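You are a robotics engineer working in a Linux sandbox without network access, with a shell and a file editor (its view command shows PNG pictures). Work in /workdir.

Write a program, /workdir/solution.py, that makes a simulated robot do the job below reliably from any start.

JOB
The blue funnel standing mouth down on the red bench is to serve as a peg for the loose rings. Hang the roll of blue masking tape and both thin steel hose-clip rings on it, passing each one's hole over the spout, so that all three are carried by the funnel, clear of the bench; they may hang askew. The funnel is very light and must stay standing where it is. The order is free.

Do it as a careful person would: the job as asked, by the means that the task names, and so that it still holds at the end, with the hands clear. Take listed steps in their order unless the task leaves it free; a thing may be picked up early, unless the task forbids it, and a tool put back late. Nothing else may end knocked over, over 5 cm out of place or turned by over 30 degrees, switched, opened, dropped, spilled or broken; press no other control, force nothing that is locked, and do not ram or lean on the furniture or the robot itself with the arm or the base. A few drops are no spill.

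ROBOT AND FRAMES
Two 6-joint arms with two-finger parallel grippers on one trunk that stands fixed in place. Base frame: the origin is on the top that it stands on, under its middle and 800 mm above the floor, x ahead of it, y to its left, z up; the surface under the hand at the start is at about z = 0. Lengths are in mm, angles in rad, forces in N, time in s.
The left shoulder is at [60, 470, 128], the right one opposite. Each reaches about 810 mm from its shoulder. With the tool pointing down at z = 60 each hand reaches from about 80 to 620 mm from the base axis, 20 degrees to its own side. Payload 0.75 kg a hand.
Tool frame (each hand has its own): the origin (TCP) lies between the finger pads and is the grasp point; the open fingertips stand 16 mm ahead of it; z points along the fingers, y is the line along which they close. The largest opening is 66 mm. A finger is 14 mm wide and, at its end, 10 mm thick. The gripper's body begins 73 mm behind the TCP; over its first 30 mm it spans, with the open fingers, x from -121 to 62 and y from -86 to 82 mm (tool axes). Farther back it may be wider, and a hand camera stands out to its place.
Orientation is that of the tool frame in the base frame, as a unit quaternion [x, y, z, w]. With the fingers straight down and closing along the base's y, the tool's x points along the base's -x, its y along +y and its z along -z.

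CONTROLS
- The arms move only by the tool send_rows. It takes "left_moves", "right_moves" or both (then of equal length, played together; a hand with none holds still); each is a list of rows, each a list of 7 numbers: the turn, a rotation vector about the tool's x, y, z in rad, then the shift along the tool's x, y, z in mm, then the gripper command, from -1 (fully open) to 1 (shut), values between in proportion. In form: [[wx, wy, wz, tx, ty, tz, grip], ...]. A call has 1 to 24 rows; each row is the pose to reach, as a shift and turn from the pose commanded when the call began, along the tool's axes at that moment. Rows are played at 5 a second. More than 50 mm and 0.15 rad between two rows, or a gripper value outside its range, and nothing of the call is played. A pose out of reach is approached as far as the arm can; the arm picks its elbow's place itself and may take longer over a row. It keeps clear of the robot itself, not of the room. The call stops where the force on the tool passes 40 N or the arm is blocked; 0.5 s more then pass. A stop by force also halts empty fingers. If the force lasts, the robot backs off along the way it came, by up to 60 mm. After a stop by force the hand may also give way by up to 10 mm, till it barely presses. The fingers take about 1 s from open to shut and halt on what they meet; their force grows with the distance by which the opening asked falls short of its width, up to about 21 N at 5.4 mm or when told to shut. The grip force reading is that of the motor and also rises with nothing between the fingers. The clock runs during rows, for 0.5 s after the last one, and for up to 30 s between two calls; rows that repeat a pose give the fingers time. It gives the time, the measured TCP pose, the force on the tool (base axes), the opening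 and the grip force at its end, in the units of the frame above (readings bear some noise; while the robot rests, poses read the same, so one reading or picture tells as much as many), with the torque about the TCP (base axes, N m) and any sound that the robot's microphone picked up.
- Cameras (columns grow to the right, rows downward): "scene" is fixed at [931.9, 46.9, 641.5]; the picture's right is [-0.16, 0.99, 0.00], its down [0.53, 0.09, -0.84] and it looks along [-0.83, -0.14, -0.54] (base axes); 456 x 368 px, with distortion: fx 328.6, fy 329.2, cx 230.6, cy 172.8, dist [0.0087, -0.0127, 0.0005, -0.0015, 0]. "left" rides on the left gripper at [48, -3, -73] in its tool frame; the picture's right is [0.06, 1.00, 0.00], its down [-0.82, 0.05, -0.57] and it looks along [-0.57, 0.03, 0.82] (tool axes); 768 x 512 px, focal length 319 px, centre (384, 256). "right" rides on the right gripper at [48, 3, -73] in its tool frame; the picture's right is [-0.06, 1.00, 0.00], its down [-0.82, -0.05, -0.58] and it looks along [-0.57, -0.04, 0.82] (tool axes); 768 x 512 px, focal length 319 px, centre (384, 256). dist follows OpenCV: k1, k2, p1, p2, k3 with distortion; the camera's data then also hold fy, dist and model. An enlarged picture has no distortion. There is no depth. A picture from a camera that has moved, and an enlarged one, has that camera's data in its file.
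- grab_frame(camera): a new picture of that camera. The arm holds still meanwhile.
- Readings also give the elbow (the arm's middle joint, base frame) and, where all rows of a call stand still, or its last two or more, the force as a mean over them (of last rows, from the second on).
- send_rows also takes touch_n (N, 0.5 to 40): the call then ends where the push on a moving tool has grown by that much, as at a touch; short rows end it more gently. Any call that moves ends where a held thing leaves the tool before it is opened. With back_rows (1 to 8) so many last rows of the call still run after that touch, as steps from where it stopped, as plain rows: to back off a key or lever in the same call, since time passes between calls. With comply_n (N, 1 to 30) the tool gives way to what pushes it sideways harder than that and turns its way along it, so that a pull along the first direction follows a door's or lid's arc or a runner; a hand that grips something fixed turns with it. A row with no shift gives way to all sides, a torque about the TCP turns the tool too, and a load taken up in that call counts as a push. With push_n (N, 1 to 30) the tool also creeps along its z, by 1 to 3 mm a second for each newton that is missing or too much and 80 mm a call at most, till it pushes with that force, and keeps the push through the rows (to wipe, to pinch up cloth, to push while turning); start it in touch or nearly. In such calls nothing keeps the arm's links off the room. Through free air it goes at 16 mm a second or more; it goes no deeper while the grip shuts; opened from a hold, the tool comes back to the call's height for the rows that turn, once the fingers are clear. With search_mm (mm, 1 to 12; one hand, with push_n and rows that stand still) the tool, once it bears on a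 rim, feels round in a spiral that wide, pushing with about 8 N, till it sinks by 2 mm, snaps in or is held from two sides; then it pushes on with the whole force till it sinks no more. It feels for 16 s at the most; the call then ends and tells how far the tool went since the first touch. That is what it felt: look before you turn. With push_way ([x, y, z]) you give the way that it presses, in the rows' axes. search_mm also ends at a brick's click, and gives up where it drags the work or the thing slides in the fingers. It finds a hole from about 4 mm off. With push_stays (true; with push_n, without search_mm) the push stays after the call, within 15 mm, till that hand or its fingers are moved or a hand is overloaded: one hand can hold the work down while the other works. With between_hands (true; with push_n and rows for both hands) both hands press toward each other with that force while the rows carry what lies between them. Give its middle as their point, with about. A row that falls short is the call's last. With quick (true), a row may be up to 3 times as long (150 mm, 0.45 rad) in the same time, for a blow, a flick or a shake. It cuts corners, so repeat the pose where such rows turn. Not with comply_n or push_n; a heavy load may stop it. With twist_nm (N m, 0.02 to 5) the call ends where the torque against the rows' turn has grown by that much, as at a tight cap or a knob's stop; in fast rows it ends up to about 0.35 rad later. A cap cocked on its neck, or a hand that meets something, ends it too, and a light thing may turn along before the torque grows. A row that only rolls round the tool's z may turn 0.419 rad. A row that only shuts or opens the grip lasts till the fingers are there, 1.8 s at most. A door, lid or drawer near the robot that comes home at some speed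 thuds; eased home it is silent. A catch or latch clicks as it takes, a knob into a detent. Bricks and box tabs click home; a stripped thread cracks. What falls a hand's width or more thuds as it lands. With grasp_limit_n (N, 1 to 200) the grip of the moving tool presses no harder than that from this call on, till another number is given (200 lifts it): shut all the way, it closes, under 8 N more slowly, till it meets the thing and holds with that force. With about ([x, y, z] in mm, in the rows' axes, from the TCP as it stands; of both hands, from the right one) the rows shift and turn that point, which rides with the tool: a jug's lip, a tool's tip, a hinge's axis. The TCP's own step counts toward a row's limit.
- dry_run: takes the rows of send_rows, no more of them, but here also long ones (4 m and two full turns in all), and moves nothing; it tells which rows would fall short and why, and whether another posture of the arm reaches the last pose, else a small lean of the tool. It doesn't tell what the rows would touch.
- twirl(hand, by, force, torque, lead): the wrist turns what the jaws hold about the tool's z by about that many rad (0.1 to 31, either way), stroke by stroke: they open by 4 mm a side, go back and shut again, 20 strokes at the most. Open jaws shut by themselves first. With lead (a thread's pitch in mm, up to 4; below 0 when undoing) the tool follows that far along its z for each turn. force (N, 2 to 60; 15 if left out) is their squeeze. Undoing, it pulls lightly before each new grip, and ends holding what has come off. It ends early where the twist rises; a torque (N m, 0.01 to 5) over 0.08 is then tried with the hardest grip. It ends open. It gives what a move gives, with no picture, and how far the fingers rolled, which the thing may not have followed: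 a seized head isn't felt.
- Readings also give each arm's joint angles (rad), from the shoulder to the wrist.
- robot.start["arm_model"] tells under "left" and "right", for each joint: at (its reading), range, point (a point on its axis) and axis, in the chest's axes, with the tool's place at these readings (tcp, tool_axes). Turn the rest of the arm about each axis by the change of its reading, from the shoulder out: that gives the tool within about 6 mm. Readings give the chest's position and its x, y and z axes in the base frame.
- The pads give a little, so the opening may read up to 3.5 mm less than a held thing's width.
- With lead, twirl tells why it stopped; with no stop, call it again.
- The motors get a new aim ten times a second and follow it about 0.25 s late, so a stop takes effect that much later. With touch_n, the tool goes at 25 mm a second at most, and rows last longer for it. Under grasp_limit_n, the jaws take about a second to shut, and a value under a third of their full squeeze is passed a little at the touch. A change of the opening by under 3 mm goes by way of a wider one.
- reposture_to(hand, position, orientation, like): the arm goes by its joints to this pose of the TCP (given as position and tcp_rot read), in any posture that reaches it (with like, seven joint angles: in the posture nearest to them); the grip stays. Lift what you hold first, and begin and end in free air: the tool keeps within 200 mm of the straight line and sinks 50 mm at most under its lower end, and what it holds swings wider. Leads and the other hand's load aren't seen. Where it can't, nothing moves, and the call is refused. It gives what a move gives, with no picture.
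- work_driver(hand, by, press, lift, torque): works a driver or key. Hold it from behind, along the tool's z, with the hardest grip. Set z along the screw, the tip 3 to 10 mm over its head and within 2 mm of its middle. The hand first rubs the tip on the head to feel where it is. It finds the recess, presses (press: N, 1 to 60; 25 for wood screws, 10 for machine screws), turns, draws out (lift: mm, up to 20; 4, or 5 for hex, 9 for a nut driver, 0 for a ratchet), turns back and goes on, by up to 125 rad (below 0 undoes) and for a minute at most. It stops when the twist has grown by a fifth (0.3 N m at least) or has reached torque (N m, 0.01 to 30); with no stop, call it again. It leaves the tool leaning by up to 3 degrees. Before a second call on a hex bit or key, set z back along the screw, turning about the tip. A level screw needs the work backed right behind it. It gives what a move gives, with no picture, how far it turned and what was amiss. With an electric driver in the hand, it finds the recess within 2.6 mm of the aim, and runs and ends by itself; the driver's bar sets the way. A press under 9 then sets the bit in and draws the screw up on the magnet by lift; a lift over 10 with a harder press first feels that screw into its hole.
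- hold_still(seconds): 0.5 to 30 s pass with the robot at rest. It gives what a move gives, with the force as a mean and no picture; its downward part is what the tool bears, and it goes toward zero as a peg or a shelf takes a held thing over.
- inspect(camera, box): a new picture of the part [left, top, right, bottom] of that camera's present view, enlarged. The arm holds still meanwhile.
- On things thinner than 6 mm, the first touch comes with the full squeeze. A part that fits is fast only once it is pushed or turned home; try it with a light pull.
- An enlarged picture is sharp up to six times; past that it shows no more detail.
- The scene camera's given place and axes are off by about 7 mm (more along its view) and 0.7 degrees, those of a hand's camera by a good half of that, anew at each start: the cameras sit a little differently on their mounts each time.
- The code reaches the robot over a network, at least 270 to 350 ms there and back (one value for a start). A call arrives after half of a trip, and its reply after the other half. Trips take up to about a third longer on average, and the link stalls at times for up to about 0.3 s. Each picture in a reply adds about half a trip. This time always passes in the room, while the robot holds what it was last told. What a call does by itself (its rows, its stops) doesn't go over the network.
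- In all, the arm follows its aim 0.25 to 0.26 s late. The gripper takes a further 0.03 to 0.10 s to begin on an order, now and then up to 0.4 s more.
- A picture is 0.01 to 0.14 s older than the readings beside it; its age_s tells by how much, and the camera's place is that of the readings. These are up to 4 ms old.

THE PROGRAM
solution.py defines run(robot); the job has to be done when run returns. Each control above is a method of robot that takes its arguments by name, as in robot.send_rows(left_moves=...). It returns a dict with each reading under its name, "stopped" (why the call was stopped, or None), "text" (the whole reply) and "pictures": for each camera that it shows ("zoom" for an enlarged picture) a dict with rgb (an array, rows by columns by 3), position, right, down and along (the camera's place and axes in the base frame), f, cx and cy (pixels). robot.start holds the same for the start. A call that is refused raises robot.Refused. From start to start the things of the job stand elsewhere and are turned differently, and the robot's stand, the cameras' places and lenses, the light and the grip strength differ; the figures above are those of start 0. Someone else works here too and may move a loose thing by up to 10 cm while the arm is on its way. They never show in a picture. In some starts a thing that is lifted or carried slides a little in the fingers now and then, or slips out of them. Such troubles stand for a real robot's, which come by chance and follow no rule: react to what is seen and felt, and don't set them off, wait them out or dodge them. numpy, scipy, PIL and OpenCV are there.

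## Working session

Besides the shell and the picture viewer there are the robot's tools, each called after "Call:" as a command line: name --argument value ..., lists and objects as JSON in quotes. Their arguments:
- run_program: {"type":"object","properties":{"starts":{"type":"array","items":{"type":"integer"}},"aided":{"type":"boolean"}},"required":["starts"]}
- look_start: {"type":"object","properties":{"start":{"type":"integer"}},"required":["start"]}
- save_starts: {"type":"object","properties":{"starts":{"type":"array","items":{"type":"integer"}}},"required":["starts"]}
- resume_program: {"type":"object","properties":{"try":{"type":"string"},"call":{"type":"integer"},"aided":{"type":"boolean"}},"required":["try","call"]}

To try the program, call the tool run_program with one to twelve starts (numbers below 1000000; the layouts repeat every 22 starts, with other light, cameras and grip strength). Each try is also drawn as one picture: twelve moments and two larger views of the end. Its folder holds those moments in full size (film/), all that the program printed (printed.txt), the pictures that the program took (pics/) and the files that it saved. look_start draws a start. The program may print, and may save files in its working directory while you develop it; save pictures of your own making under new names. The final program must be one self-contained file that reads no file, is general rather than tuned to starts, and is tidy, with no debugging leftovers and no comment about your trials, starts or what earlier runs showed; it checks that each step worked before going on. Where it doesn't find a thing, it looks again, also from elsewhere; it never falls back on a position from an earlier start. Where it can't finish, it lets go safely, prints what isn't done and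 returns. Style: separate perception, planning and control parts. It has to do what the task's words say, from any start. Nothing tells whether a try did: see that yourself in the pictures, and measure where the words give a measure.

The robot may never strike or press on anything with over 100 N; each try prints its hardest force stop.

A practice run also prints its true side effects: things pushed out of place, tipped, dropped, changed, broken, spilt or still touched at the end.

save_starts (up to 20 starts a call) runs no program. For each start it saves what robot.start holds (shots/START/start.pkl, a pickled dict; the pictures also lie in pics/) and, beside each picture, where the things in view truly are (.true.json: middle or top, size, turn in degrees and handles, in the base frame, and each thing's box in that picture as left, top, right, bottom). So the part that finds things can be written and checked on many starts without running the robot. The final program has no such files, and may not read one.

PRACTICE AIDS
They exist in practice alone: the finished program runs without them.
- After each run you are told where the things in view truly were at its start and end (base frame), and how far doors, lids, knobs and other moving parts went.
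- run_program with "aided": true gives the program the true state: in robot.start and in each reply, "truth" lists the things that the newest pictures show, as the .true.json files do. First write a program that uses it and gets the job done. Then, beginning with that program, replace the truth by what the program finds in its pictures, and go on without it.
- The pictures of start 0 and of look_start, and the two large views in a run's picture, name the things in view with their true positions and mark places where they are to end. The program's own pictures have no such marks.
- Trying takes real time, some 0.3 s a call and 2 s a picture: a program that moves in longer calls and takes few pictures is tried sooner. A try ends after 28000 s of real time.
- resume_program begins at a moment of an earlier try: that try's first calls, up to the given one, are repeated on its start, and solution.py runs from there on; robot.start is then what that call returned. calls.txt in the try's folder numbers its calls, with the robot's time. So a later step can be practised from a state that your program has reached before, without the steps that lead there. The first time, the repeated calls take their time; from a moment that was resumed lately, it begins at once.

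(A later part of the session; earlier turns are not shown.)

```bash
cd /workdir; cat dev/parts/25_finding.py dev/parts/30_planning.py
```

```text
# ---- the things themselves --------------------------------------------------

def best_of(sightings, least=0.0):
    sightings = [sighting for sighting in sightings if sighting.support >= least]
    return max(sightings, key=attrgetter("support"), default=None)


def lies_on_bench(sighting):
    return abs(sighting.place[2]) < 30 and angle_between(sighting.axis, UP) < 0.25


def find_blue(view, pattern, outlines_from, middle, half_width):
    fits = [fit_outlines(view, outlines_from, upright(place), (12, 6, 3, 1.5, 1), (30, 30, 10), 0.06)
            for place in blue_candidates(view, pattern, middle, half_width)]
    return [fit for fit in fits if lies_on_bench(fit)]


def find_funnel(view, middle, half_width):
    return best_of(find_blue(view, FUNNEL_PATTERN, funnel_outlines, middle, half_width), 0.55)


def find_tapes(view, middle, half_width):
    return [tape for tape in find_blue(view, TAPE_PATTERN, tape_outlines, middle, half_width) if tape.support > 0.3]


def find_clips(view, middle, half_width):
    clips = []
    for place in clip_candidates(view, middle, half_width):
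        top = place + CLIP_HEIGHT * UP
        guesses = (upright(place + depth * unit(top - view.camera.place)) for depth in (0, -12, 12))
        fits = [fit_outlines(view, clip_outlines, guess, (3, 2, 1, 1), (30, 30, 12), 0.06) for guess in guesses]
        clip = best_of(filter(lies_on_bench, fits), 0.3)
        if clip:
            clip.housing = find_housing(view, clip.pose)
            clips.append(clip)
    return clips


def find_housing(view, clip):
    """The way from a clip's middle to its screw housing: the pale lump outside the band."""
    ways = heading(full_turn(72))
    points = (HOUSING_RADIUS + np.arange(-2, 3))[:, None, None] * ways + CLIP_HEIGHT * UP
    red = view.sample("red", view.project(clip.to_base(points)))
    pale = np.nan_to_num(np.clip(1 - red / max(np.median(np.nan_to_num(red)), 0.1), 0, 1)).mean(0)
    pale = sum(np.roll(pale, shift) for shift in range(-5, 6)) / 11
    return clip.axes @ ways[pale.argmax()] if pale.max() > 0.25 else None


def bore_likeness(view, funnel):
    """From 0 to 1: how clearly the spout's bore is blue, and darker than its rim all round."""
    rings = [circle(share * SPOUT_BORE, SPOUT_TOP, full_turn(24))[0] for share in (0.3, 0.6, 1.18)]
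    light, blue = (np.nan_to_num(view.sample(name, view.project(funnel.to_base(rings)))) for name in ("light", "blue"))
    contrast = np.percentile(light[2], 20) - np.percentile(light[:2], 40)
    return float(np.clip(contrast / 0.9, 0, 1) * (np.median(blue[:2]) > 0.15))


def find_spout(view, expected, half_width):
    """The middle of the spout's tip: a dark blue disc in a lighter rim."""
    step = 0.4
    grid = plane_grid(expected, half_width + 8, step) + expected[2] * UP
    light, blue = (view.sample(name, view.project(grid)) for name in ("light", "blue"))
    bore, known = annulus_mean(light, 0, 0.7 * SPOUT_BORE / step)
    rim = annulus_mean(light, 1.05 * SPOUT_BORE / step, 1.3 * SPOUT_BORE / step)[0]
    blueness = np.clip(annulus_mean(blue, 0, 1.3 * SPOUT_BORE / step)[0] / 0.3, 0, 1)
    score = np.where(known > 0.6, (rim - bore) * blueness, 0.0)
    fits = [fit_outlines(view, spout_outlines, upright(place - SPOUT_TOP * UP), reaches, (20, 20, 10), 0.004, 0.2)
            for place, reaches in product(peaks(score, grid, 0.2, 6, 4), ((1.5, 0.8, 0.4), (0.5, 0.3)))]
    spout = best_of((Sighting(fit.pose, fit.support * bore_likeness(view, fit.pose)) for fit in fits), 0.4)
    return spout.pose.to_base(SPOUT_TOP * UP) if spout else None


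def find_held(view, circles, pinch, last):
    """A ring in the fingers, which may have slid or swung since its last pose. The frame pinch lies
    on the ring's axis, level with the pads; the fingers close along its y and point down its z."""
    height, before = circles[0][1], state_of(pinch, last)
    states = np.array(list(product(np.linspace(-11, 11, 15), np.linspace(-6, 6, 5),
                                   np.linspace(-height - 6, 2 - height / 2, 5), np.linspace(-1.2, 1.2, 25), [0.0])))
    states = np.vstack([states, np.clip(before, states.min(0), states.max(0)) + np.outer((-0.1, 0, 0.1), np.eye(5)[4])])

    def penalty(others):
        return 0.015 * np.minimum(np.linalg.norm((others - before) / [5, 5, 5, 0.4, 0.2], axis=1), 2)

    return best_of([fit_circles(view, circles, pinch, states, penalty)], 0.1)


def count_hung(view, outlines_from, foot, hole, heights, most):
    """How many rings hang round the funnel, with their feet at about these heights. Each ring's
    outline is hidden before the next is looked for."""
    leans = [*(0.2 * heading(full_turn(5))), *(0.55 * heading(full_turn(8)))]
    guesses = [Pose(foot + height * UP + 0.7 * hole * lean, turn_between(UP, unit(UP + lean)))
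               for height, lean in product(heights, leans)]
    reaches = np.array([0.2, 0.1, 0.05, 0.04]) * hole
    for count in range(most):
        fits = (fit_outlines(view, outlines_from, guess, reaches, 8, 0.2) for guess in guesses)
        ring = best_of((fit for fit in fits if level_distance(fit.place, foot) < 0.8 * hole
                        and abs(fit.place[2] - np.mean(heights)) < 22), 0.3 if count else 0.36)
        if ring is None:
            return count
        view.hide_line(ring.pose.to_base(outlines_from(ring.pose.to_local(view.camera.place))[-1].points), 0.6)
    return most


def bare_mask(view):
    """The pixels that show the red bench, the worn patches that fade out of it, or a blue thing."""
    colours = cv2.GaussianBlur(view.colours, (0, 0), 1.5)
    red, green, blue = cv2.split(colours)
    painted = (red - green) / (red + green + 20) > 0.19
    slope = np.hypot(*(cv2.Sobel(np.log(colours + 15), -1, *order) for order in ((1, 0), (0, 1)))).max(2) / 8
    faded = (slope < 0.035) & ((red - blue) / (red + blue + 30) > 0.04)
    smooth = cv2.morphologyEx((painted | faded).astype(np.uint8), cv2.MORPH_OPEN, np.ones((5, 5), np.uint8))
    regions = cv2.connectedComponents(smooth, connectivity=4)[1]
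    share = np.bincount(regions.ravel(), painted.ravel()) / np.maximum(np.bincount(regions.ravel()), 1)
    return painted | (smooth > 0) & (share[regions] > 0.3) | (view.channels["blue"] > 0.3)


class ClutterMap:
    """Where, at a few heights, something other than the job's things may stand on the bench."""
    STEP, HALF_WIDTH, MIDDLE = 4.0, 720.0, np.array([200.0, 0.0, 0.0])
    LEVELS = np.array([0.0, 25.0, 50.0])

    def __init__(self):
        self.grid = plane_grid(self.MIDDLE, self.HALF_WIDTH, self.STEP)
        self.weight = np.full((len(self.LEVELS), *self.grid.shape[:2]), 1e-3)
        self.covered = 0.7 * self.weight

    def add(self, view):
        """Near and steep views count the most."""
        view.channels["bare"] = bare_mask(view).astype(np.float32)
        bare = np.array([view.sample("bare", view.project(self.grid + level * UP)) for level in self.LEVELS])
        rays = view.camera.place - self.grid
        weight = np.where(np.isfinite(bare), (300 * rays[..., 2] / (rays ** 2).sum(-1)) ** 4, 0.0)
        self.covered += weight * np.nan_to_num(1 - bare)
        self.weight += weight

    def gaps(self, own_place, own_radius):
        """A function that gives the level distance of points from the clutter. What lies within
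        own_radius of own_place is left out, and thin things count only on the bench itself."""
        covered = (self.covered > 0.55 * self.weight) & (
            np.linalg.norm((self.grid - own_place) * FLAT, axis=-1) > own_radius)
        masks = [cv2.morphologyEx(mask.astype(np.uint8), cv2.MORPH_OPEN, np.ones((5, 5) if level else (2, 2), np.uint8))
                 for mask, level in zip(covered, self.LEVELS)]
        maps = np.array([cv2.distanceTransform(1 - mask, cv2.DIST_L2, 5) for mask in masks]) * self.STEP

        def look_up(points):
            cells = np.round((points - self.grid[0, 0])[:, :2] / self.STEP).astype(int)
            columns, rows = np.clip(cells, 0, len(self.grid) - 1).T
            return maps[np.abs(points[:, 2:] - self.LEVELS).argmin(1), rows, columns]

        return look_up


# =============================================================================
# Planning
# =============================================================================

# ---- the arm ----------------------------------------------------------------

UPPER_ARM, FOREARM, WRIST_TO_TCP = 305.9, 300.0, 200.0
TOOL_ON_WRIST = Pose(np.array([WRIST_TO_TCP, 0.0, 0.0]), turn([0.0, np.pi / 2, 0.0]))
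TRAVEL_HEIGHT = 200.0                # of the TCP: a held ring then clears the spout
KNUCKLES = np.array([[0.0, -40.0, -46.0], [0.0, 40.0, -46.0]])   # in the tool frame
KEEP_OUT = 132.0                     # the robot keeps the knuckles' command this far from the waist's axis
ARM_LAG = 9.0                        # by which the tool stays short of its command there


def wrist_of(tool):
    return tool.to_base([0.0, 0.0, -WRIST_TO_TCP])


def joints_of(shoulder, tool):
    """Waist, shoulder, elbow, forearm roll, wrist bend and wrist roll, with the elbow up."""
    reach = wrist_of(tool) - shoulder
    span = np.linalg.norm(reach)
    lift, fold = np.arccos(np.clip([(span ** 2 + UPPER_ARM ** 2 - FOREARM ** 2) / (2 * span * UPPER_ARM),
                                    (span ** 2 - UPPER_ARM ** 2 - FOREARM ** 2) / (2 * UPPER_ARM * FOREARM)], -1, 1))
    lift += np.arcsin(reach[2] / span)
    forearm = turn([0, 0, bearing(reach)]) @ turn([0, fold - lift, 0])
    wrist = Rotation.from_matrix(forearm.T @ tool.axes @ TOOL_ON_WRIST.axes.T).as_euler("XYX")
    return np.r_[bearing(reach), -lift, fold, wrist]


def frames_of(shoulder, joints):
    """The frames at the elbow, the wrist and the tool."""
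    upper_arm = Pose(shoulder, turn([0, 0, joints[0]]) @ turn([0, joints[1], 0]))
    elbow = upper_arm @ Pose(np.array([UPPER_ARM, 0.0, 0.0]), turn([0, joints[2], 0]))
    wrist = elbow @ Pose(np.array([FOREARM, 0.0, 0.0]), Rotation.from_euler("XYX", joints[3:]).as_matrix())
    return elbow, wrist, wrist @ TOOL_ON_WRIST


def backed_off(tool, distance):
    return tool.shifted(-distance * tool.axes[:, 2])


def toward(shoulder, tool, distance):
    return tool.shifted(distance * unit((shoulder - tool.place) * FLAT))


def leaned(tool, angle):
    """The tool with its fingers swung about their tips by this much more pitch."""
    axes = tool.axes @ turn([0.0, -angle, 0.0])
    return Pose(tool.place + FINGERTIP * (tool.axes - axes)[:, 2], axes)


def raised(tool, height=TRAVEL_HEIGHT):
    return tool.shifted(max(height - tool.place[2], 0.0) * UP)


# ---- paths ------------------------------------------------------------------

def separation(a, b):
    """The distance and the angle between two poses."""
    return np.array([np.linalg.norm(b.place - a.place), np.linalg.norm(rotvec_of(a.axes.T @ b.axes))])


def blend(a, b, share):
    return Pose(a.place + share * (b.place - a.place), a.axes @ turn(share * rotvec_of(a.axes.T @ b.axes)))


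def eased(extent, step):
    """Shares of a move of this distance and angle at which to set rows: it starts and ends slowly."""
    count = int(np.ceil(1.5 * max(extent[0] / step, extent[1] / 0.12, 1e-3)))
    shares = np.linspace(0, 1, count + 1)[1:]
    return shares ** 2 * (3 - 2 * shares)


def straight(start, goal, step):
    return [blend(start, goal, share) for share in eased(separation(start, goal), step)]


def route(shoulder, start, goal, step):
    """Up to the travel height, over by the joints, and down."""
    first, last = joints_of(shoulder, raised(start)), joints_of(shoulder, raised(goal))

    def on_the_way(share):
        return raised(frames_of(shoulder, first + share * (last - first))[2])

    probes = [on_the_way(share) for share in np.linspace(0, 1, 7)]
    extent = sum(separation(a, b) for a, b in zip(probes, probes[1:]))
    return (straight(start, raised(start), step) + [on_the_way(share) for share in eased(extent, step)]
            + straight(raised(goal), goal, step))


# Where a hand looks from: (radius, azimuth toward the other arm, height, yaw from that azimuth, pitch).
LOOKOUTS = ((220, 0.25, 240, 0.0, -0.5), (220, 0.9, 230, 0.0, -0.5), (220, 1.45, 230, 0.0, -0.5),
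            (300, 1.35, 270, 0.0, -0.1), (370, 1.15, 270, -0.85, -0.1), (490, 1.25, 230, 0.0, 0.25))
MORE_LOOKOUTS = ((430, 0.85, 300, 0.0, 0.1), (380, 0.35, 310, 0.0, 0.0), (300, -0.3, 310, 0.0, -0.2),
                 (240, 0.55, 280, 0.5, -0.4), (240, 1.2, 260, -0.5, -0.4), (330, 1.7, 280, -0.5, -0.1))
PARKING = (280, 0.3, 300, 0.0, 0.0)


def station(shoulder, radius, azimuth, height, yaw, pitch):
    inward = -np.sign(shoulder[1])
    place = shoulder * FLAT + radius * heading(inward * azimuth) + height * UP
    return Pose(place, tool_axes(inward * (azimuth + yaw), pitch))


# ---- what is in the way -----------------------------------------------------

ARM_BASE = ((72.0, 0.0), (72.0, 78.0), (50.0, 82.0), (50.0, 160.0))
ARM_PLATE = ((106.0, 0.0), (106.0, 11.0))
MAST = ((50.0, 0.0), (50.0, 45.0), (40.0, 50.0), (40.0, 85.0), (22.0, 90.0), (22.0, 450.0))
FUNNEL_TAB = ((78.0, 0.0), (78.0, 6.0))      # wherever round the foot it may point
FIRM = 20.0                                  # the weight of a solid that must not be touched


def gripper_points(opening):
    """Points on the surface of the fingers, the rail and the cameras, in the tool frame."""
    points = []
    for z, back, front, thickness in ((16, -3, 9, 3), (0, -8, 12, 10), (-20, -15, 14, 18),
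                                      (-40, -24, 22, 26), (-60, -28, 29, 29)):
        points += product((back, front), np.outer((-1, 1), (opening / 2, opening / 2 + thickness)).flat, [z])
    points += product(np.linspace(-38, 30, 5), np.linspace(-84, 84, 12), [-74])
    points += product(np.linspace(-122, -52, 6), np.linspace(-24, 24, 4), [-95])
    points += product([-122], np.linspace(-24, 24, 4), (-110, -125, -140))
    points += product((45, 62), (-10, 10), [-79])
    return np.array(points, float)


def gap_to(points, foot, profile):
    """The least distance from the points to an upright round solid; zero inside it, 50 at most."""
    radii, heights = np.transpose(profile)
    levels = np.linspace(heights[0], heights[-1], int(np.ptp(heights) / 4) + 2)
    distances = np.hypot(*(points - foot)[:, :2].T)
    near = distances < radii.max() + 50
    outside = np.maximum(distances[near, None] - np.interp(levels, heights, radii), 0)
    return np.hypot(outside, points[near, 2:] - levels).min(initial=50.0)


def crowding(gap, wanted):
    """A cost that grows from 0, at the gap wanted, to 1 at none."""
    return np.maximum(1 - gap / wanted, 0.0) ** 2


def base_room(shoulder, tool):
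    """About how much nearer to the arm's own base the robot would let the tool come."""
    return min(level_distance(knuckle, shoulder) for knuckle in tool.to_base(KNUCKLES)) - KEEP_OUT


def posture_cost(shoulder, tool):
    """How awkward this pose of the tool is for the arm; infinite if out of its reach."""
    slack = UPPER_ARM + FOREARM - np.linalg.norm(wrist_of(tool) - shoulder)
    joints, room = joints_of(shoulder, tool), base_room(shoulder, tool)
    if slack < 10 or abs(joints[3]) > 1.2 or not 0.25 < joints[4] < 2.1 or abs(joints[5]) > 2.5:
        return np.inf
    elbow, wrist, _ = frames_of(shoulder, joints)
    if room < -12 or level_distance(wrist.place, shoulder) < 110:
        return np.inf
    mast_gap = gap_to(np.linspace(elbow.place, wrist.place, 12), np.zeros(3), np.add(MAST, (35.0, 0.0)))
    return crowding(slack, 70) + 5 * crowding(room, 18) + FIRM * crowding(mast_gap, 40) + 0.08 * joints[5] ** 2


def fixtures(shoulders):
    """The robot's own fixed parts, as solids."""
    return [(np.zeros(3), MAST, FIRM)] + [(shoulder * FLAT, profile, weight) for shoulder in shoulders
                                          for profile, weight in ((ARM_BASE, FIRM), (ARM_PLATE, 1.0))]


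class Obstacles:
    """What a hand has to keep clear of round a place: solids, as (foot, profile, weight), and clutter."""

    def __init__(self, solids, clutter, place, radius):
        self.solids = [solid for solid in solids if level_distance(solid[0], place) < 400]
        self.clutter_gaps = clutter.gaps(place, radius)

    def cost(self, points):
        """The clutter's height is not known: the higher a point is, the less likely it is met."""
        heights = points[:, 2]
        risk = (crowding(self.clutter_gaps(points), np.interp(heights, (10, 25), (15, 35)))
                * np.interp(heights, (10, 25, 70, 95, 200, 240), (0.4, 1, 1, 0.06, 0.04, 0)))
        gaps = [(gap_to(points, foot, profile), weight) for foot, profile, weight in self.solids]
        if any(gap < 4 and weight == FIRM for gap, weight in gaps):
            return np.inf
        return 6 * risk.max() + 50 * risk.mean() + sum(weight * crowding(gap, 25) for gap, weight in gaps)


# ---- holding the rings ------------------------------------------------------

PAD = np.array([2.5, 0.0, 11.0])     # the part of the pads that takes a ring, in the tool frame
HOVER = 110.0                        # how far back along the fingers an approach begins
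YAWS = np.linspace(-2.1, 2.1, 29)    # of the tool, from the way the arm points
PLUMB_PITCH = -0.37                  # at which the camera is straight above what it overlooks
PITCHES = (0.0, -0.15, 0.18, -0.3, 0.3, -0.42, 0.42, -0.55, 0.55, -0.68)


@dataclass(frozen=True)
class RingKind:
    """What is known of a kind of ring, and how it is held and hung."""
    name: str
    wanted: int
    find: Callable
    hung_outlines: Callable
    circles: tuple
    outer: float
    hole: float
    height: float
    pinch_offset: float              # from its middle to between the pads
    pinch_height: float              # from its foot to the middle of the pads
    leeway: float                    # how far to the front or back of the pads it may lie as they close
    widths: tuple                    # the least and the greatest opening that holding it gives
    opening: float                   # with which the fingers come down round it
    letting_go: float                # the opening with which they leave it on the funnel
    lean: float                      # how far it leans when hung, for a finger to clear the spout
    nesting: float                   # how far off the funnel's axis it sits, for each rad that it leans
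    drop: float                      # how far over its seat it is let go
    hung_shape: tuple                # the room that it may take up round the funnel's axis

    def middle(self, ring):
        return ring.to_base(self.height / 2 * UP)


TAPE = RingKind("roll of tape", 1, find_tapes, tape_outlines, TAPE_CIRCLES, TAPE_OUTER, TAPE_INNER, TAPE_HEIGHT,
                pinch_offset=47.0, pinch_height=15.0, leeway=12.0, widths=(13.0, 26.0), opening=46.0, letting_go=26.0,
                lean=0.14, nesting=41.0, drop=11.0, hung_shape=((63.0, 26.0), (63.0, 64.0)))
CLIP = RingKind("hose clip", 2, find_clips, hung_clip_outlines, CLIP_CIRCLES, 30.0, 20.0, CLIP_HEIGHT,
                pinch_offset=0.0, pinch_height=7.0, leeway=7.0, widths=(34.0, 56.0), opening=MAX_OPENING, letting_go=MAX_OPENING,
                lean=0.0, nesting=0.0, drop=20.0, hung_shape=((38.0, 55.0), (38.0, 88.0)))


def trued(tool, ring, point):
    """Where a point seen from the tool lies without the hand's lean, which a level ring shows."""
    return tool.place + turn_between(ring.axis, UP) @ (point - tool.place)


def levelled(tool, ring):
    return replace(ring, pose=upright(trued(tool, ring, ring.place)))


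@dataclass(frozen=True)
class Grasp:
    """A way to take a level ring: the tool's yaw and pitch, and how far along its y the middle lies."""
    kind: RingKind
    yaw: float
    pitch: float
    offset: float
    room: float = np.inf             # how much nearer to the arm's base the tool could be commanded

    def pose(self, foot):
        axes = tool_axes(self.yaw, self.pitch)
        height = self.kind.pinch_height + 3 * abs(np.sin(self.pitch))
        pads = foot + height * UP - self.offset * axes[:, 1]
        return Pose(pads - axes @ PAD, axes)

    def aim(self, tool, ring):
        """The pose to be read at the grasp, for a ring as seen from the tool."""
        goal = self.pose(trued(tool, ring, ring.place))
        return Pose(goal.place, turn_between(UP, ring.axis) @ goal.axes)

    def stage(self, shoulder, goal, back):
        """The pose this far before the goal; by the arm's own base it keeps farther out."""
        return toward(shoulder, backed_off(goal, back), min(self.room - ARM_LAG - min(back / 4, 6), 0))

    def can_close(self, tool, ring):
        """Whether the ring lies between the fingers well enough, with the tool where it is."""
        off = self.aim(tool, ring).place - tool.place
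        return (abs(off @ heading(self.yaw)) < self.kind.leeway and abs(off @ tool.axes[:, 1]) < 9
                and -off[2] < 3 + self.kind.height / 4)


def approach_cost(shoulder, tool, points, obstacles):
    """The cost of bringing the tool, with these points on it, down to this pose along its fingers."""
    cost = max(posture_cost(shoulder, pose) for pose in (tool, raised(backed_off(tool, HOVER))))
    if np.isfinite(cost):
        cost += obstacles.cost(np.vstack([backed_off(tool, back).to_base(points) for back in (0, 25, 50, 80, HOVER)]))
    return cost


def rank_grasps(shoulder, kind, ring, obstacles):
    """The ways to take this ring off the bench, as (cost, grasp)."""
    foot, ranked = ring.place * FLAT, []
    points = gripper_points(kind.opening)
    sides = (-1.0, 1.0) if kind.pinch_offset else (0.0,)
    for yaw, pitch, side in product(bearing(foot - shoulder) + YAWS, PITCHES, sides):
        across = 0.0 if ring.housing is None else ring.housing @ heading(yaw + np.pi / 2)
        bulge = np.clip((abs(across) - 0.5) / 0.3, 0, 1) * np.sign(across) * HOUSING_BULGE
        grasp = Grasp(kind, yaw, pitch, side * kind.pinch_offset - bulge / 2)
        cost = 2.5 * pitch ** 2 + min(abs(across) / 0.7, 1.0) ** 4
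        ranked.append((cost + approach_cost(shoulder, grasp.pose(foot), points, obstacles), grasp))
    return ranked


@dataclass(frozen=True)
class Hold:
    """A ring in the fingers; its pose is in the tool frame."""
    kind: RingKind
    ring: Pose

    @property
    def middle(self):
        return self.kind.middle(self.ring)

    @property
    def bite(self):
        """How far the fingertips reach past the ring's top."""
        return FINGERTIP - self.ring.to_base(self.kind.height * UP)[2]

    @property
    def pinch(self):
        """The frame, z up the fingers, where the line between the pads meets the ring's axis."""
        return Pose(PAD + [0.0, np.sign(self.ring.place[1]) * self.kind.pinch_offset, 0.0], TOOL_DOWN)

    def askew(self, axes):
        return angle_between(axes @ self.ring.axes[:, 2], UP)

    def tool_for(self, axes, point):
        """The pose of the tool that puts the ring round this point of the funnel's axis."""
        nested = point + self.kind.nesting * (axes @ self.ring.axes[:, 2]) * FLAT
        return Pose(nested - axes @ self.middle, axes)


def rank_carries(shoulder, hold, tip, depth, obstacles):
    """The tool's axes for lowering a held ring to this depth under the spout's tip, as (cost, axes)."""
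    points, ranked = gripper_points(hold.kind.letting_go), []
    roll = hold.kind.lean * np.sign(hold.ring.place[1])
    for yaw, pitch in product(bearing(tip - shoulder) + YAWS, np.linspace(-0.7, 0.5, 13)):
        axes, askew = tool_axes(yaw, pitch, roll), hold.askew(tool_axes(yaw, pitch))
        low, high = hold.tool_for(axes, tip - depth * UP), raised(hold.tool_for(axes, tip + 60 * UP))
        cost = max(posture_cost(shoulder, pose) for pose in (low, high)) if askew < 0.7 else np.inf
        if np.isfinite(cost):
            cost += 10 * askew ** 2 + 3 * max(pitch, 0) ** 2 + 0.5 * pitch ** 2
            ranked.append((cost + obstacles.cost(low.to_base(points)), axes))
    return ranked


def sight_margins(lens, hold, opening, points):
    """How far each of these points (tool frame) is from being hidden by the fingers or the held ring."""
    kind, clear = hold.kind, np.pad(np.ones(lens.size[::-1] - 2, np.uint8), 1)
    corners = [circle(radius, height, full_turn(36))[0]
               for radius, height in product((kind.hole, kind.circles[0][0] + 1), (0.0, kind.height))]
    corners = lens.project(hold.ring.to_base(corners)).swapaxes(0, 1)
    shapes = [*np.hstack([corners, np.roll(corners, 1, 0)]), *lens.finger_wedges(upright(np.zeros(3)), opening)]
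    for shape in shapes:
        cv2.fillConvexPoly(clear, cv2.convexHull(shape.round().astype(np.int32)), 0)
    columns, rows = np.clip(lens.project(points), 0, lens.size - 1).astype(int).T
    return cv2.distanceTransform(clear, cv2.DIST_L2, 5)[rows, columns] / [lens.scale_at(point) for point in points]


def vantages(lens, hold, opening, axes, height, margin):
    """Offsets of a held ring from the spout's tip, this high over it, that leave the tip in view
    with about this margin; the best comes first, and no two are alike."""
    tool, offsets = hold.tool_for(axes, np.zeros(3)), plane_grid(np.zeros(2), 60, 4.0).reshape(-1, 3) + height * UP
    slants = np.arccos(unit(tool.to_base(lens.camera.place) + offsets)[:, 2])
    margins = sight_margins(lens, hold, opening, tool.to_local(-offsets))
    costs = slants + 0.008 * np.linalg.norm(offsets * FLAT, axis=1) + 3 * crowding(margins, margin)
    return peaks(-costs, offsets, -np.inf, 14, 5)


def overlooks(shoulder, point):
    """Poses in different yaws from which a hand has this point in view, the steepest view first."""
    sight, ranked = np.array([-15.0, 0.0, 90.0]), []
    for yaw in bearing(point - shoulder) + np.array([0.0, -1.4, 1.4]):
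        poses = [raised(Pose(point - axes @ sight, axes)) for axes in (tool_axes(yaw, pitch) for pitch in PITCHES)]
        costs = [posture_cost(shoulder, pose) + 2 * (pitch - PLUMB_PITCH) ** 2 for pitch, pose in zip(PITCHES, poses)]
        ranked.append((min(costs), poses[np.argmin(costs)]))
    return cheapest(ranked)


def clear_spots(shoulder, kind, near, obstacles):
    """Places on the bench, the nearer the better, from which a ring would be easy to take again."""
    spots = plane_grid(near, 264, 12.0).reshape(-1, 3)

    def distances(point):
        return np.linalg.norm((spots - point) * FLAT, axis=1)

    gaps = [distances(foot) - profile[0][0] - kind.outer for foot, profile, _ in obstacles.solids]
    costs = (0.002 * distances(near) + crowding(520 - distances(shoulder), 150) + 2 * crowding(np.min(gaps, 0), 90)
             + 6 * crowding(obstacles.clutter_gaps(spots) - kind.outer, 40))
    return peaks(-costs, spots, -np.inf, 40, 5)


def rank_rests(shoulder, hold, near, obstacles):
    """Poses for laying a held ring on a clear spot, as (cost, pose)."""
    rim = hold.ring.to_base(circle(hold.kind.outer, 0.0, full_turn(24))[0])
    points, ranked = np.vstack([gripper_points(hold.kind.opening), rim]), []
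    for rank, spot in enumerate(clear_spots(shoulder, hold.kind, near, obstacles)):
        for yaw, pitch in product(bearing(spot - shoulder) + YAWS[::2], PITCHES):
            axes = tool_axes(yaw, pitch)
            tool = Pose(spot - axes @ hold.middle * FLAT + (8 - min(points @ axes[2])) * UP, axes)
            ranked.append((0.3 * rank + 8 * hold.askew(axes) ** 2 + approach_cost(shoulder, tool, points, obstacles), tool))
    return ranked


def cheapest(ranked):
    """The feasible choices among (cost, choice), cheapest first."""
    return [choice for cost, choice in sorted(ranked, key=itemgetter(0)) if np.isfinite(cost)]
```

```bash
cd /workdir; cat dev/parts/40_control.py
```

```text
# =============================================================================
# Control
# =============================================================================

MAX_ROWS, MAX_CALL_TURN = 24, 2.0
MAX_ROW = np.array([45.0, 0.135])                         # distance and angle between two rows
MAX_LEAD = np.array([0.025, 0.08, 0.04, 0.03, 0.03, 0.03])   # of each joint's command over its reading
MAX_PUSH = 13.0                                           # upward force that friction can account for
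MAX_SAG = 0.036                                           # of the whole arm, that friction can account for


class Setback(Exception):
    """A step did not work; the message says how."""


def friction_leads(shoulder, tool):
    """How far each joint's command must at least lead it, turning forward and turning back."""
    load = level_distance(tool.place, shoulder) / 500
    return (np.array([0.0, 0.0, 0.008, 0.0, 0.002, 0.0]),
            np.array([0.0, -0.030 * load, -0.008, 0.0, -0.005, 0.0]))


class Hand:
    """One arm with its gripper and its camera."""

    def __init__(self, robot, side):
        self.robot, self.side = robot, side
        start = robot.start
        shoulder_on_chest = np.asarray(start["arm_model"][side]["point"][1])
        self.shoulder = start["chest position"] + shoulder_on_chest @ np.asarray(start["chest axes"])
        self.read(start)
        self.command, self.grip = self.pose, -1.0
        self.command_known = True    # no longer once the robot has changed it
        self.lens = View(start["pictures"][side])
        self.lens.camera = self.pose.inverse() @ self.lens.camera
        self.mount_error = None

    def read(self, reply):
        self.pose = Pose(np.asarray(reply[f"{self.side}_position"], float),
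                         Rotation.from_quat(reply[f"{self.side}_tcp_rot"]).as_matrix())
        self.opening = float(reply[f"{self.side}_gripper_width"])
        self.pressing = reply[f"{self.side}_force"][2] > MAX_PUSH
        self.joint_readings = [float(angle) for angle in reply[f"{self.side}_joint angles"]]

    def rows(self, commands):
        steps = [self.command.inverse() @ command for command in commands]
        return {f"{self.side}_moves": [[*map(float, rotvec_of(step.axes)), *map(float, step.place), self.grip]
                                       for step in steps]}

    def call(self, control, **arguments):
        try:
            return getattr(self.robot, control)(**arguments)
        except self.robot.Refused as refusal:
            raise Setback(f"{control} was refused: {refusal}") from refusal

    def send(self, commands):
        """Plays the commanded poses, in as many calls as it takes; tells whether all were in reach."""
        while commands:
            turned = [separation(self.command, command)[1] > MAX_CALL_TURN for command in commands[:MAX_ROWS]]
            count = (turned + [True]).index(True)
            reply = self.call("send_rows", **self.rows(commands[:count]))
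            self.read(reply)
            self.command, commands = commands[count - 1], commands[count:]
            if reply["stopped"] or "out of reach" in reply["text"]:
                self.command, self.command_known = self.pose, False
                if reply["stopped"]:
                    raise Setback(reply["stopped"].split(";")[0])
                return False
        return True

    def restate_command(self):
        """Commands the present pose outright, so that the command is known again. In free air only."""
        self.command_known, pose = True, self.pose
        try:
            self.read(self.robot.reposture_to(hand=self.side, position=pose.place.tolist(), like=self.joint_readings,
                                              orientation=Rotation.from_matrix(pose.axes).as_quat().tolist()))
            self.command = pose
        except self.robot.Refused:
            self.command_known = False

    def follow(self, path):
        """Takes the tool along the path; each joint's command leads by what its friction holds back."""
        joints = joints_of(self.shoulder, self.pose)
        lead = np.clip(wrap(joints_of(self.shoulder, self.command) - joints), -MAX_LEAD, MAX_LEAD)
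        commands = [self.command]
        for pose in path + path[-1:]:
            goal = joints_of(self.shoulder, pose)
            way = np.where(np.abs(goal - joints) > 0.002, np.sign(goal - joints), 0)
            forward, back = friction_leads(self.shoulder, pose)
            lead = np.select([way > 0, way < 0], [np.maximum(lead, forward), np.minimum(lead, back)], lead)
            joints = np.where(way != 0, goal, joints)
            last, command = commands[-1], frames_of(self.shoulder, goal + lead)[2]
            count = int(max(separation(last, command) / MAX_ROW)) + 1
            commands += [blend(last, command, row / count) for row in range(1, count + 1)]
        return self.send(commands[1:])

    def play(self):
        """How far from its goal friction alone may leave the tool."""
        return MAX_SAG * max(level_distance(self.pose.place, self.shoulder), 400.0)

    def move(self, goal, step=20.0, tolerance=np.inf):
        """Goes straight there, as far as it can, and nudges the tool on while it rests farther
        off than tolerance and presses on nothing."""
        for _ in range(3):
            in_reach = self.follow(straight(self.pose, goal, step))
            shortfall = separation(self.pose, goal)[0]
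            if shortfall > max(tolerance, self.play()) and in_reach:
                raise Setback(f"something is in the {self.side} hand's way")
            if shortfall <= tolerance or self.pressing or not in_reach:
                break

    def travel(self, goal, step=40.0):
        """Goes there, over whatever stands on the bench."""
        if not self.command_known:
            self.move(raised(self.pose), step=step)
            self.restate_command()
        in_reach = self.follow(route(self.shoulder, self.pose, goal, step))
        if not in_reach and separation(self.pose, goal)[0] > 2 * self.play():
            raise Setback(f"the {self.side} hand cannot get where it should")

    def come_down(self, goal, step, tolerance):
        """Reaches the goal from straight above, since the tool may sag on a way sideways."""
        self.travel(raised(goal, goal.place[2] + 25), step=20)
        self.move(goal, step, tolerance)

    def ease_off(self):
        """Takes the pressure off a tool that bears on something; friction keeps it where it is."""
        for _ in range(5):
            if self.pressing:
                self.send([self.command.shifted(2 * UP)] * 2)

    def rise(self):
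        """Draws the fingers back along their own length, then lifts them to the travel height."""
        self.move(backed_off(self.pose, float(np.clip(170 - self.pose.place[2], 0, 90))), step=12)
        self.move(raised(self.pose))

    def reachable(self, way, ends):
        """For each of the end poses, whether the arm would get there after the poses of the way."""
        short = re.search(r"fall short: rows? ([\d, ]+)", self.call("dry_run", **self.rows(way + ends))["text"])
        rows = [int(row) for row in re.findall(r"\d+", short[1])] if short else []
        return [row not in rows and min(rows, default=np.inf) > len(way) for row in len(way) + 1 + np.arange(len(ends))]

    def way_to(self, goal):
        """A few poses along the route there."""
        path = route(self.shoulder, self.pose, goal, 400.0)
        return [path[index] for index in np.linspace(0, len(path) - 1, 7).astype(int)[1:]]

    def room_at(self, goal, way, shifts):
        """The greatest of these shifts toward its own base with which the arm would reach the goal."""
        poses = [toward(self.shoulder, goal, shift) for shift in shifts]
        return max(shifts[self.reachable(way, poses)], default=-np.inf)

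    def edge_in(self, goal):
        """Goes as near to a pose by the arm's own base as the robot allows. The elbow opens in the
        last stretch, so that its friction does not leave the tool short of the command."""
        for pose in (leaned(goal, 0.1).shifted(4 * UP), goal.shifted(UP)):
            shift = self.room_at(pose, [], np.arange(-22.0, 1.0))
            if np.isfinite(shift):
                command = toward(self.shoulder, pose, shift - 0.5)
                self.send(straight(self.command, command, 10) + [command])

    def set_opening(self, opening):
        grip = float(np.clip(1 - 2 * opening / MAX_OPENING, -1, 1))
        if grip != self.grip:
            self.grip = grip
            self.send([self.command] * 3)

    def look(self, point=None, half_width=None):
        """A new picture: the whole view, or enlarged to hold half_width round a point."""
        if point is None:
            view = View(self.call("grab_frame", camera=self.side)["pictures"][self.side])
        else:
            box = self.lens.box_around(self.pose.to_local(point), half_width)
            view = View(self.call("inspect", camera=self.side, box=box)["pictures"]["zoom"])
        self.pose = view.camera @ self.lens.camera.inverse()
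        if self.mount_error is not None:
            view.camera = view.camera.shifted(self.pose.axes @ self.mount_error)
        view.mask_fingers(self.pose, self.opening)
        return view
```

```bash
cd /workdir; cat dev/parts/50_job.py
```

```text
# =============================================================================
# The job
# =============================================================================

ATTEMPTS = 10                        # for each ring
APPROACH = ((45, 40), (22, 15), (0, 12))   # stages: (distance short of the grasp, how far off the ring may be)


class Bench:
    """What is known of the things on the bench."""

    def __init__(self, shoulders):
        self.fixtures = fixtures(shoulders)
        self.clutter = ClutterMap()
        self.funnel = None           # the middle of its foot
        self.loose = {TAPE: [], CLIP: []}
        self.hung = {TAPE: 0, CLIP: 0}

    @property
    def tip(self):
        return self.funnel + SPOUT_TOP * UP

    def missing(self, kind):
        return kind.wanted - self.hung[kind]

    def note_spout(self, view, slack):
        """Places the funnel by its spout's tip, if that shows within slack of where it was."""
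        tip, eye = find_spout(view, self.tip, slack), view.camera.place
        if tip is not None:
            self.funnel = (eye + (tip - eye) * (eye[2] - SPOUT_TOP) / (eye[2] - tip[2])) * FLAT
        return tip is not None

    def on_funnel(self, ring):
        return self.funnel is not None and level_distance(ring.place, self.funnel) < 55

    def recall(self, kind, ring):
        """The known rings that are this one."""
        return [other for other in self.loose[kind] if level_distance(other.place, ring.place) < 40]

    def forget(self, kind, ring):
        self.loose[kind] = [other for other in self.loose[kind] if other not in self.recall(kind, ring)]

    def remember(self, kind, ring):
        ring = best_of([ring, *self.recall(kind, ring)])
        self.forget(kind, ring)
        self.loose[kind].append(ring)

    def foreseen(self):
        """The bench as it will be with the tape and a clip on the funnel."""
        later = copy(self)
        later.loose, later.hung = {TAPE: [], CLIP: self.loose[CLIP]}, {TAPE: 1, CLIP: 1}
        return later

    def obstacles(self, place, radius):
        """All but the thing that stands at this place."""
        solids = [(self.funnel, FUNNEL, FIRM), (self.funnel, FUNNEL_TAB, 1.0)]
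        solids += [(self.funnel, kind.hung_shape, FIRM) for kind, count in self.hung.items() if count]
        solids += [(ring.place * FLAT, ((kind.outer, 0.0), (kind.outer, kind.height)), 2.0)
                   for kind, rings in self.loose.items() for ring in rings]
        solids = [solid for solid in solids if level_distance(solid[0], place) > 20]
        return Obstacles(self.fixtures + solids, self.clutter, place, radius)


class Job:
    """Hangs the rings one after the other; after any setback it lets go and starts that ring anew."""

    def __init__(self, robot):
        self.hands = [Hand(robot, side) for side in ("left", "right")]
        self.hand = self.hands[0]
        self.bench = Bench([hand.shoulder for hand in self.hands])
        self.hold = None             # the ring in the fingers
        self.taken_from = None       # the tool's pose when it took that ring
        self.count_due = False       # whether a ring may have come onto the funnel since it was inspected
        self.shallow_holds = 0       # how many rings were laid down again for being held by their edge
        self.failed = []             # (place, yaw) of the grasps that did not get their ring

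    # ---- searching ----------------------------------------------------------

    def look_closely(self, kind, ring, slack):
        """The ring in an enlarged picture, if it is within slack of where it was."""
        found = kind.find(self.hand.look(ring.place, kind.outer + slack + 10), ring.place, slack)
        return best_of(other for other in found if level_distance(other.place, ring.place) < slack)

    def scan(self):
        """Notes what the hand sees from where it is; doubtful rings get a closer look."""
        bench, view = self.bench, self.hand.look()
        bench.clutter.add(view)
        funnel = find_funnel(view, view.bench_point(), 300)
        if funnel:
            bench.funnel = funnel.place * FLAT
        elif bench.funnel is not None:
            bench.note_spout(view, 40)
        for kind in filter(bench.missing, bench.loose):
            for ring in kind.find(view, view.bench_point(), 260):
                if ring.support < 0.65 and not bench.on_funnel(ring) and not bench.recall(kind, ring):
                    ring = self.look_closely(kind, ring, 15)
                if ring and ring.support > 0.42 and not bench.on_funnel(ring):
                    bench.remember(kind, ring)
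        return view

    def survey(self, lookouts, enough=lambda: False):
        hand, views = self.hand, []
        for lookout in lookouts:
            if not enough():
                hand.travel(station(hand.shoulder, *lookout))
                views.append(self.scan())
        return views

    def use(self, hand):
        """Works with this hand from now on. At its first use it surveys its side of the bench."""
        if hand is not self.hand:
            self.park()
            self.hand = hand
        if hand.mount_error is None:
            hand.mount_error = mount_error(self.survey(LOOKOUTS)[::-1], hand.pose, hand.opening)

    def search(self, enough):
        """Looks from here, then from all lookouts of both hands, until enough() holds."""
        if not enough():
            self.scan()
        for hand in sorted(self.hands, key=lambda other: other is not self.hand):
            if not enough():
                surveyed = hand.mount_error is not None
                self.use(hand)
                self.survey(LOOKOUTS[::-1] * surveyed + MORE_LOOKOUTS, enough)
        return enough()

    def inspect_funnel(self, kind):
        """Finds the spout from above and tells whether one more ring of this kind hangs round it."""
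        hand, bench, standing = self.hand, self.bench, False
        heights = seat_height(kind.hole) + kind.height * np.arange(kind.wanted)
        self.count_due = False
        for pose in overlooks(hand.shoulder, bench.tip):
            hand.travel(pose)
            view = hand.look(bench.tip - 50 * UP, 80)
            if not bench.note_spout(view, 40):
                bench.note_spout(hand.look(), 130)
                continue
            standing = True
            count = count_hung(view, kind.hung_outlines, bench.funnel, kind.hole, heights, bench.hung[kind] + 1)
            if count > bench.hung[kind]:
                bench.hung[kind] = count
                return True
        if not standing:
            raise Setback("the funnel is not seen standing")
        return False

    # ---- picking ------------------------------------------------------------

    def grasps(self, hand, kind, ring):
        """As (cost, grasp); those like one that failed at this place cost more."""
        yaws = [yaw for place, yaw in self.failed if level_distance(place, ring.place) < 30]
        ranked = rank_grasps(hand.shoulder, kind, ring, self.bench.obstacles(ring.place * FLAT, kind.outer))
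        return [(cost + sum(3 * crowding(abs(np.sin(grasp.yaw - yaw)), 0.7) for yaw in yaws), grasp)
                for cost, grasp in ranked]

    def choose_hand(self, kind, ring):
        def cost(hand):
            if not overlooks(hand.shoulder, self.bench.tip):
                return np.inf
            return min((cost for cost, _ in self.grasps(hand, kind, ring)), default=1e3) + 1.2 * (hand is not self.hand)

        return min(self.hands, key=cost)

    def choose_grasp(self, kind, ring, near=None):
        """The best grasp that the arm can reach; once at the ring, preferably one near the last."""
        hand = self.hand
        ranked = self.grasps(hand, kind, levelled(hand.pose, ring) if near else ring)
        if near:
            ranked = [(cost + 0.3 * abs(wrap(grasp.yaw - near.yaw)), grasp) for cost, grasp in ranked]
        for grasp in cheapest(ranked)[:30]:
            goal = grasp.aim(hand.pose, ring) if near else grasp.pose(ring.place * FLAT)
            room = hand.room_at(goal.shifted(2 * UP), hand.way_to(backed_off(goal, HOVER)), np.arange(-12.0, 17.0, 2.0))
            if np.isfinite(room):
                return replace(grasp, room=room)
        raise Setback(f"there is no way to take the {kind.name}")

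    def look_again(self, kind, ring, slack):
        ring = self.look_closely(kind, ring, slack)
        if ring is None:
            raise Setback(f"the {kind.name} is not where it was")
        return ring

    def look_with_funnel(self, kind, ring):
        """Finds the ring and the funnel from one pose, so that the gap between them is known well."""
        hand, bench = self.hand, self.bench
        for pose in overlooks(hand.shoulder, (ring.place + bench.tip) / 2):
            hand.travel(pose)
            seen = bench.note_spout(hand.look(), 40) and self.look_closely(kind, ring, 40)
            if seen:
                bench.funnel = trued(hand.pose, seen, bench.tip) * FLAT
                return levelled(hand.pose, seen)
        return ring

    def hover_over(self, kind, ring):
        """Takes the hand to where its approach begins; gives the grasp, and the ring as seen from there."""
        hand, bench = self.hand, self.bench
        by_funnel = level_distance(ring.place, bench.funnel) < 160
        if by_funnel:
            ring = self.look_with_funnel(kind, ring)
        grasp = self.choose_grasp(kind, ring)
        hand.travel(backed_off(grasp.pose(ring.place * FLAT), HOVER))
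        bench.clutter.add(hand.look())
        seen = self.look_again(kind, ring, 32 if by_funnel else 50)
        if by_funnel:                # the arm's error in this posture shifts both alike
            bench.funnel = bench.funnel + (levelled(hand.pose, seen).place - ring.place) * FLAT
        grasp = self.choose_grasp(kind, seen, near=grasp)
        hand.set_opening(kind.opening)
        hover = grasp.stage(hand.shoulder, grasp.aim(hand.pose, seen), HOVER)
        if (separation(hand.pose, hover) > [50, 0.4]).any():
            hand.travel(hover)
        else:
            hand.move(hover)
        return grasp, seen

    def approach(self, grasp, ring):
        """Comes down round the ring in stages, aiming anew from a picture at each; gives the ring."""
        hand, kind = self.hand, grasp.kind
        for back, slack in APPROACH:
            ring = self.look_again(kind, ring, slack)
            hand.move(grasp.stage(hand.shoulder, grasp.aim(hand.pose, ring), back), step=15, tolerance=2.5 + back / 10)
        for _ in range(2):
            ring = self.look_again(kind, ring, 12)
            goal = grasp.aim(hand.pose, ring)
            if separation(hand.pose, goal)[0] < 3.5 or hand.pressing and grasp.can_close(hand.pose, ring):
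                break
            if grasp.room < ARM_LAG + 4:
                hand.edge_in(goal)
            else:
                hand.move(goal.shifted(4 * UP * hand.pressing), tolerance=2.5)
        if not grasp.can_close(hand.pose, ring):
            raise Setback(f"the fingers do not get round the {kind.name}")
        hand.ease_off()
        return ring

    def pick(self, kind, ring):
        """Takes the ring off the bench, and checks how it is held."""
        self.use(self.choose_hand(kind, ring))
        hand = self.hand
        self.bench.forget(kind, ring)
        grasp, ring = self.hover_over(kind, ring)
        self.failed.append((ring.place, grasp.yaw))
        ring = self.approach(grasp, ring)
        held = hand.pose.inverse() @ ring.pose
        self.taken_from = hand.pose
        self.hold = Hold(kind, held.shifted([0.0, grasp.offset - held.place[1], 0.0]))
        hand.set_opening(kind.widths[0] - 4)
        hand.move(toward(hand.shoulder, backed_off(hand.pose, 35), min(grasp.room - 15, 0)), step=10)
        self.check_hold()
        self.failed.pop()
        if self.hold.bite < 3 and self.shallow_holds < 2:
            self.shallow_holds += 1
            raise Setback(f"the {kind.name} is held only by its edge")

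    def holds_something(self):
        return self.hold is not None and self.hold.kind.widths[0] < self.hand.opening < self.hold.kind.widths[1]

    def check_hold(self, view=None):
        """Measures how the ring sits in the fingers now."""
        hand, kind = self.hand, self.hold.kind
        if not self.holds_something():
            raise Setback(f"the {kind.name} is not in the fingers")
        view = view or hand.look(hand.pose.to_base(self.hold.middle), kind.outer + 15)
        ring = find_held(view, kind.circles, hand.pose @ self.hold.pinch, hand.pose @ self.hold.ring)
        if ring is None:
            raise Setback(f"the {kind.name} is not seen in the fingers")
        self.hold = Hold(kind, hand.pose.inverse() @ ring.pose)

    # ---- hanging ------------------------------------------------------------

    def release_depth(self):
        """How far under the spout's tip the held ring's middle is to be let go."""
        kind = self.hold.kind
        return SPOUT_TOP - seat_height(kind.hole) - kind.height / 2 - kind.drop - CLIP_HEIGHT * self.bench.hung[CLIP]

    def choose_carry(self):
        hand, bench = self.hand, self.bench
        obstacles = bench.obstacles(bench.funnel, TAPE_OUTER + 20)
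        for axes in cheapest(rank_carries(hand.shoulder, self.hold, bench.tip, self.release_depth(), obstacles))[:15]:
            high, low = (self.hold.tool_for(axes, bench.tip + rise * UP) for rise in (60, -self.release_depth()))
            if all(hand.reachable(hand.way_to(high), [low])):
                return axes
        raise Setback(f"the {self.hold.kind.name} cannot be brought over the spout as it is held")

    def carry_to_spout(self):
        """Takes the ring to where the spout's tip shows below it; gives the tool's axes."""
        hand, bench, misses = self.hand, self.bench, 0
        for _ in range(5):
            axes = self.choose_carry()
            planned = self.hold.askew(axes)
            offset = vantages(hand.lens, self.hold, hand.opening, axes, 50 + self.hold.kind.height / 2, 28)[misses]
            hand.travel(self.hold.tool_for(axes, bench.tip + offset), step=30)
            view = hand.look()
            self.check_hold(view)
            if not bench.note_spout(view, 130 if misses else 50):
                misses += 1
            elif self.hold.askew(axes) < planned + 0.15:
                return axes
        raise Setback("the spout is not seen")

    def check_ring_and_spout(self, tip, slack):
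        """Measures both in one picture; gives the tip, or None where it does not show."""
        hand = self.hand
        middle = hand.pose.to_base(self.hold.middle)
        view = hand.look(middle, max(self.hold.kind.outer + 20, level_distance(middle, tip) + slack + 10))
        self.check_hold(view)
        seen = find_spout(view, tip, slack)
        return seen if seen is not None and abs(seen[2] - SPOUT_TOP) < 15 else None

    def close_in(self, axes, tip):
        """Brings the ring close over the tip, to where that shows, and measures both; gives the tip."""
        hand, kind = self.hand, self.hold.kind
        for choice in range(4):
            height = kind.height / 2 + kind.outer * np.sin(self.hold.askew(axes)) + 14
            offset = vantages(hand.lens, self.hold, hand.opening, axes, height, 18)[choice]
            hand.come_down(self.hold.tool_for(axes, tip + offset), step=12, tolerance=4)
            seen = self.check_ring_and_spout(tip, 20)
            if seen is not None:
                hand.come_down(self.hold.tool_for(axes, seen + (height - 6) * UP), step=8, tolerance=2.5)
                return seen
        raise Setback("the spout is not where it was")

    def hang(self):
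        """Passes the held ring over the spout, lowers it nearly to its seat and lets it go."""
        hand, kind = self.hand, self.hold.kind
        axes = self.carry_to_spout()
        self.count_due = True
        tip = self.close_in(axes, self.bench.tip)
        hand.move(self.hold.tool_for(axes, tip - (kind.height / 2 + 4) * UP), step=10, tolerance=2.5)
        seen = self.check_ring_and_spout(tip, 10)
        tip = tip if seen is None else seen
        if level_distance(hand.pose.to_base(self.hold.middle), tip) > kind.hole - FUNNEL[-1][0]:
            raise Setback(f"the {kind.name} is not round the spout")
        hand.move(self.hold.tool_for(axes, tip - self.release_depth() * UP), step=8)
        self.let_go()

    # ---- letting go ---------------------------------------------------------

    def let_go(self):
        hand = self.hand
        if self.hold:
            hand.set_opening(max(self.hold.kind.letting_go, hand.opening + 6))
            self.hold = None
        hand.rise()
        hand.set_opening(MAX_OPENING)

    def put_down(self):
        """Lays the held ring on a clear spot, and lets it go."""
        hand, hold = self.hand, self.hold
        near = self.taken_from.to_base(hold.middle) * FLAT
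        ranked = rank_rests(hand.shoulder, hold, near, self.bench.obstacles(near, hold.kind.outer))
        rest = cheapest(ranked + [(1e3, self.taken_from)])[0]
        hand.travel(backed_off(rest, HOVER), step=30)
        hand.move(backed_off(rest, 30), step=15)
        hand.move(rest, step=10)
        self.bench.remember(hold.kind, Sighting(upright(rest.to_base(hold.middle) * FLAT), 0.5))
        self.count_due = False
        self.let_go()

    def recover(self):
        """Leaves the hand empty, open and high, whatever it was doing."""
        for _ in range(3):
            try:
                return self.put_down() if self.holds_something() else self.let_go()
            except Setback as setback:
                print(f"While letting go: {setback}.")
        return self.let_go()

    def park(self):
        self.hand.travel(station(self.hand.shoulder, *PARKING))

    # ---- the whole job ------------------------------------------------------

    def urgency(self, ring):
        """Rings near the funnel come first, while it is slimmer; those that gave trouble come last."""
        failures = sum(level_distance(place, ring.place) < 30 for place, _ in self.failed)
        return level_distance(ring.place, self.bench.funnel) + 200 * (failures - ring.support)

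    def hang_next(self, kind):
        """One attempt at hanging a ring of this kind; False if none is missing or to be found."""
        bench = self.bench
        if self.count_due:
            self.inspect_funnel(kind)
        if not bench.missing(kind):
            return False
        if not self.search(lambda: bench.loose[kind]):
            self.use(min(self.hands, key=lambda hand: level_distance(hand.shoulder, bench.funnel)))
            return self.inspect_funnel(kind)
        self.pick(kind, min(bench.loose[kind], key=self.urgency))
        self.hang()
        if not self.inspect_funnel(kind):
            raise Setback(f"the {kind.name} is not seen on the funnel")
        return True

    def hemmed_in(self, ring):
        """Whether this clip would be much harder to take with the other rings on the funnel."""
        now, later = (min(cost for hand in self.hands for cost, _ in
                          rank_grasps(hand.shoulder, CLIP, ring, bench.obstacles(ring.place * FLAT, CLIP.outer)))
                      for bench in (self.bench, self.bench.foreseen()))
        return later > now + 3

    def free_next(self):
        """One attempt at moving a hemmed-in clip to a clear spot; False if there is none."""
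        loose = self.bench.loose
        self.search(lambda: len(loose[CLIP]) >= CLIP.wanted)
        ring = next(filter(self.hemmed_in, loose[CLIP]), None)
        if ring:
            self.pick(CLIP, ring)
            self.put_down()
        return ring is not None

    def repeat(self, attempt, times):
        """Makes the attempt again and again, till it tells that there is nothing left for it."""
        for _ in range(times):
            try:
                if not attempt():
                    break
            except Setback as setback:
                print(f"Trying again: {setback}.")
                self.recover()

    def run(self):
        bench = self.bench
        try:
            self.use(self.hand)
            if self.search(lambda: bench.funnel is not None):
                self.repeat(self.free_next, ATTEMPTS)
                for kind in (TAPE, CLIP):
                    self.repeat(partial(self.hang_next, kind), ATTEMPTS * kind.wanted)
            else:
                print("The funnel was not found.")
            self.park()
        except Setback as setback:
            print(f"Giving up: {setback}.")
        for kind in bench.hung:
            state = "Not done" if bench.missing(kind) else "Done"
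            print(f"{state}: {kind.name}, {bench.hung[kind]} of {kind.wanted} seen hanging on the funnel.")


def run(robot):
    Job(robot).run()
```

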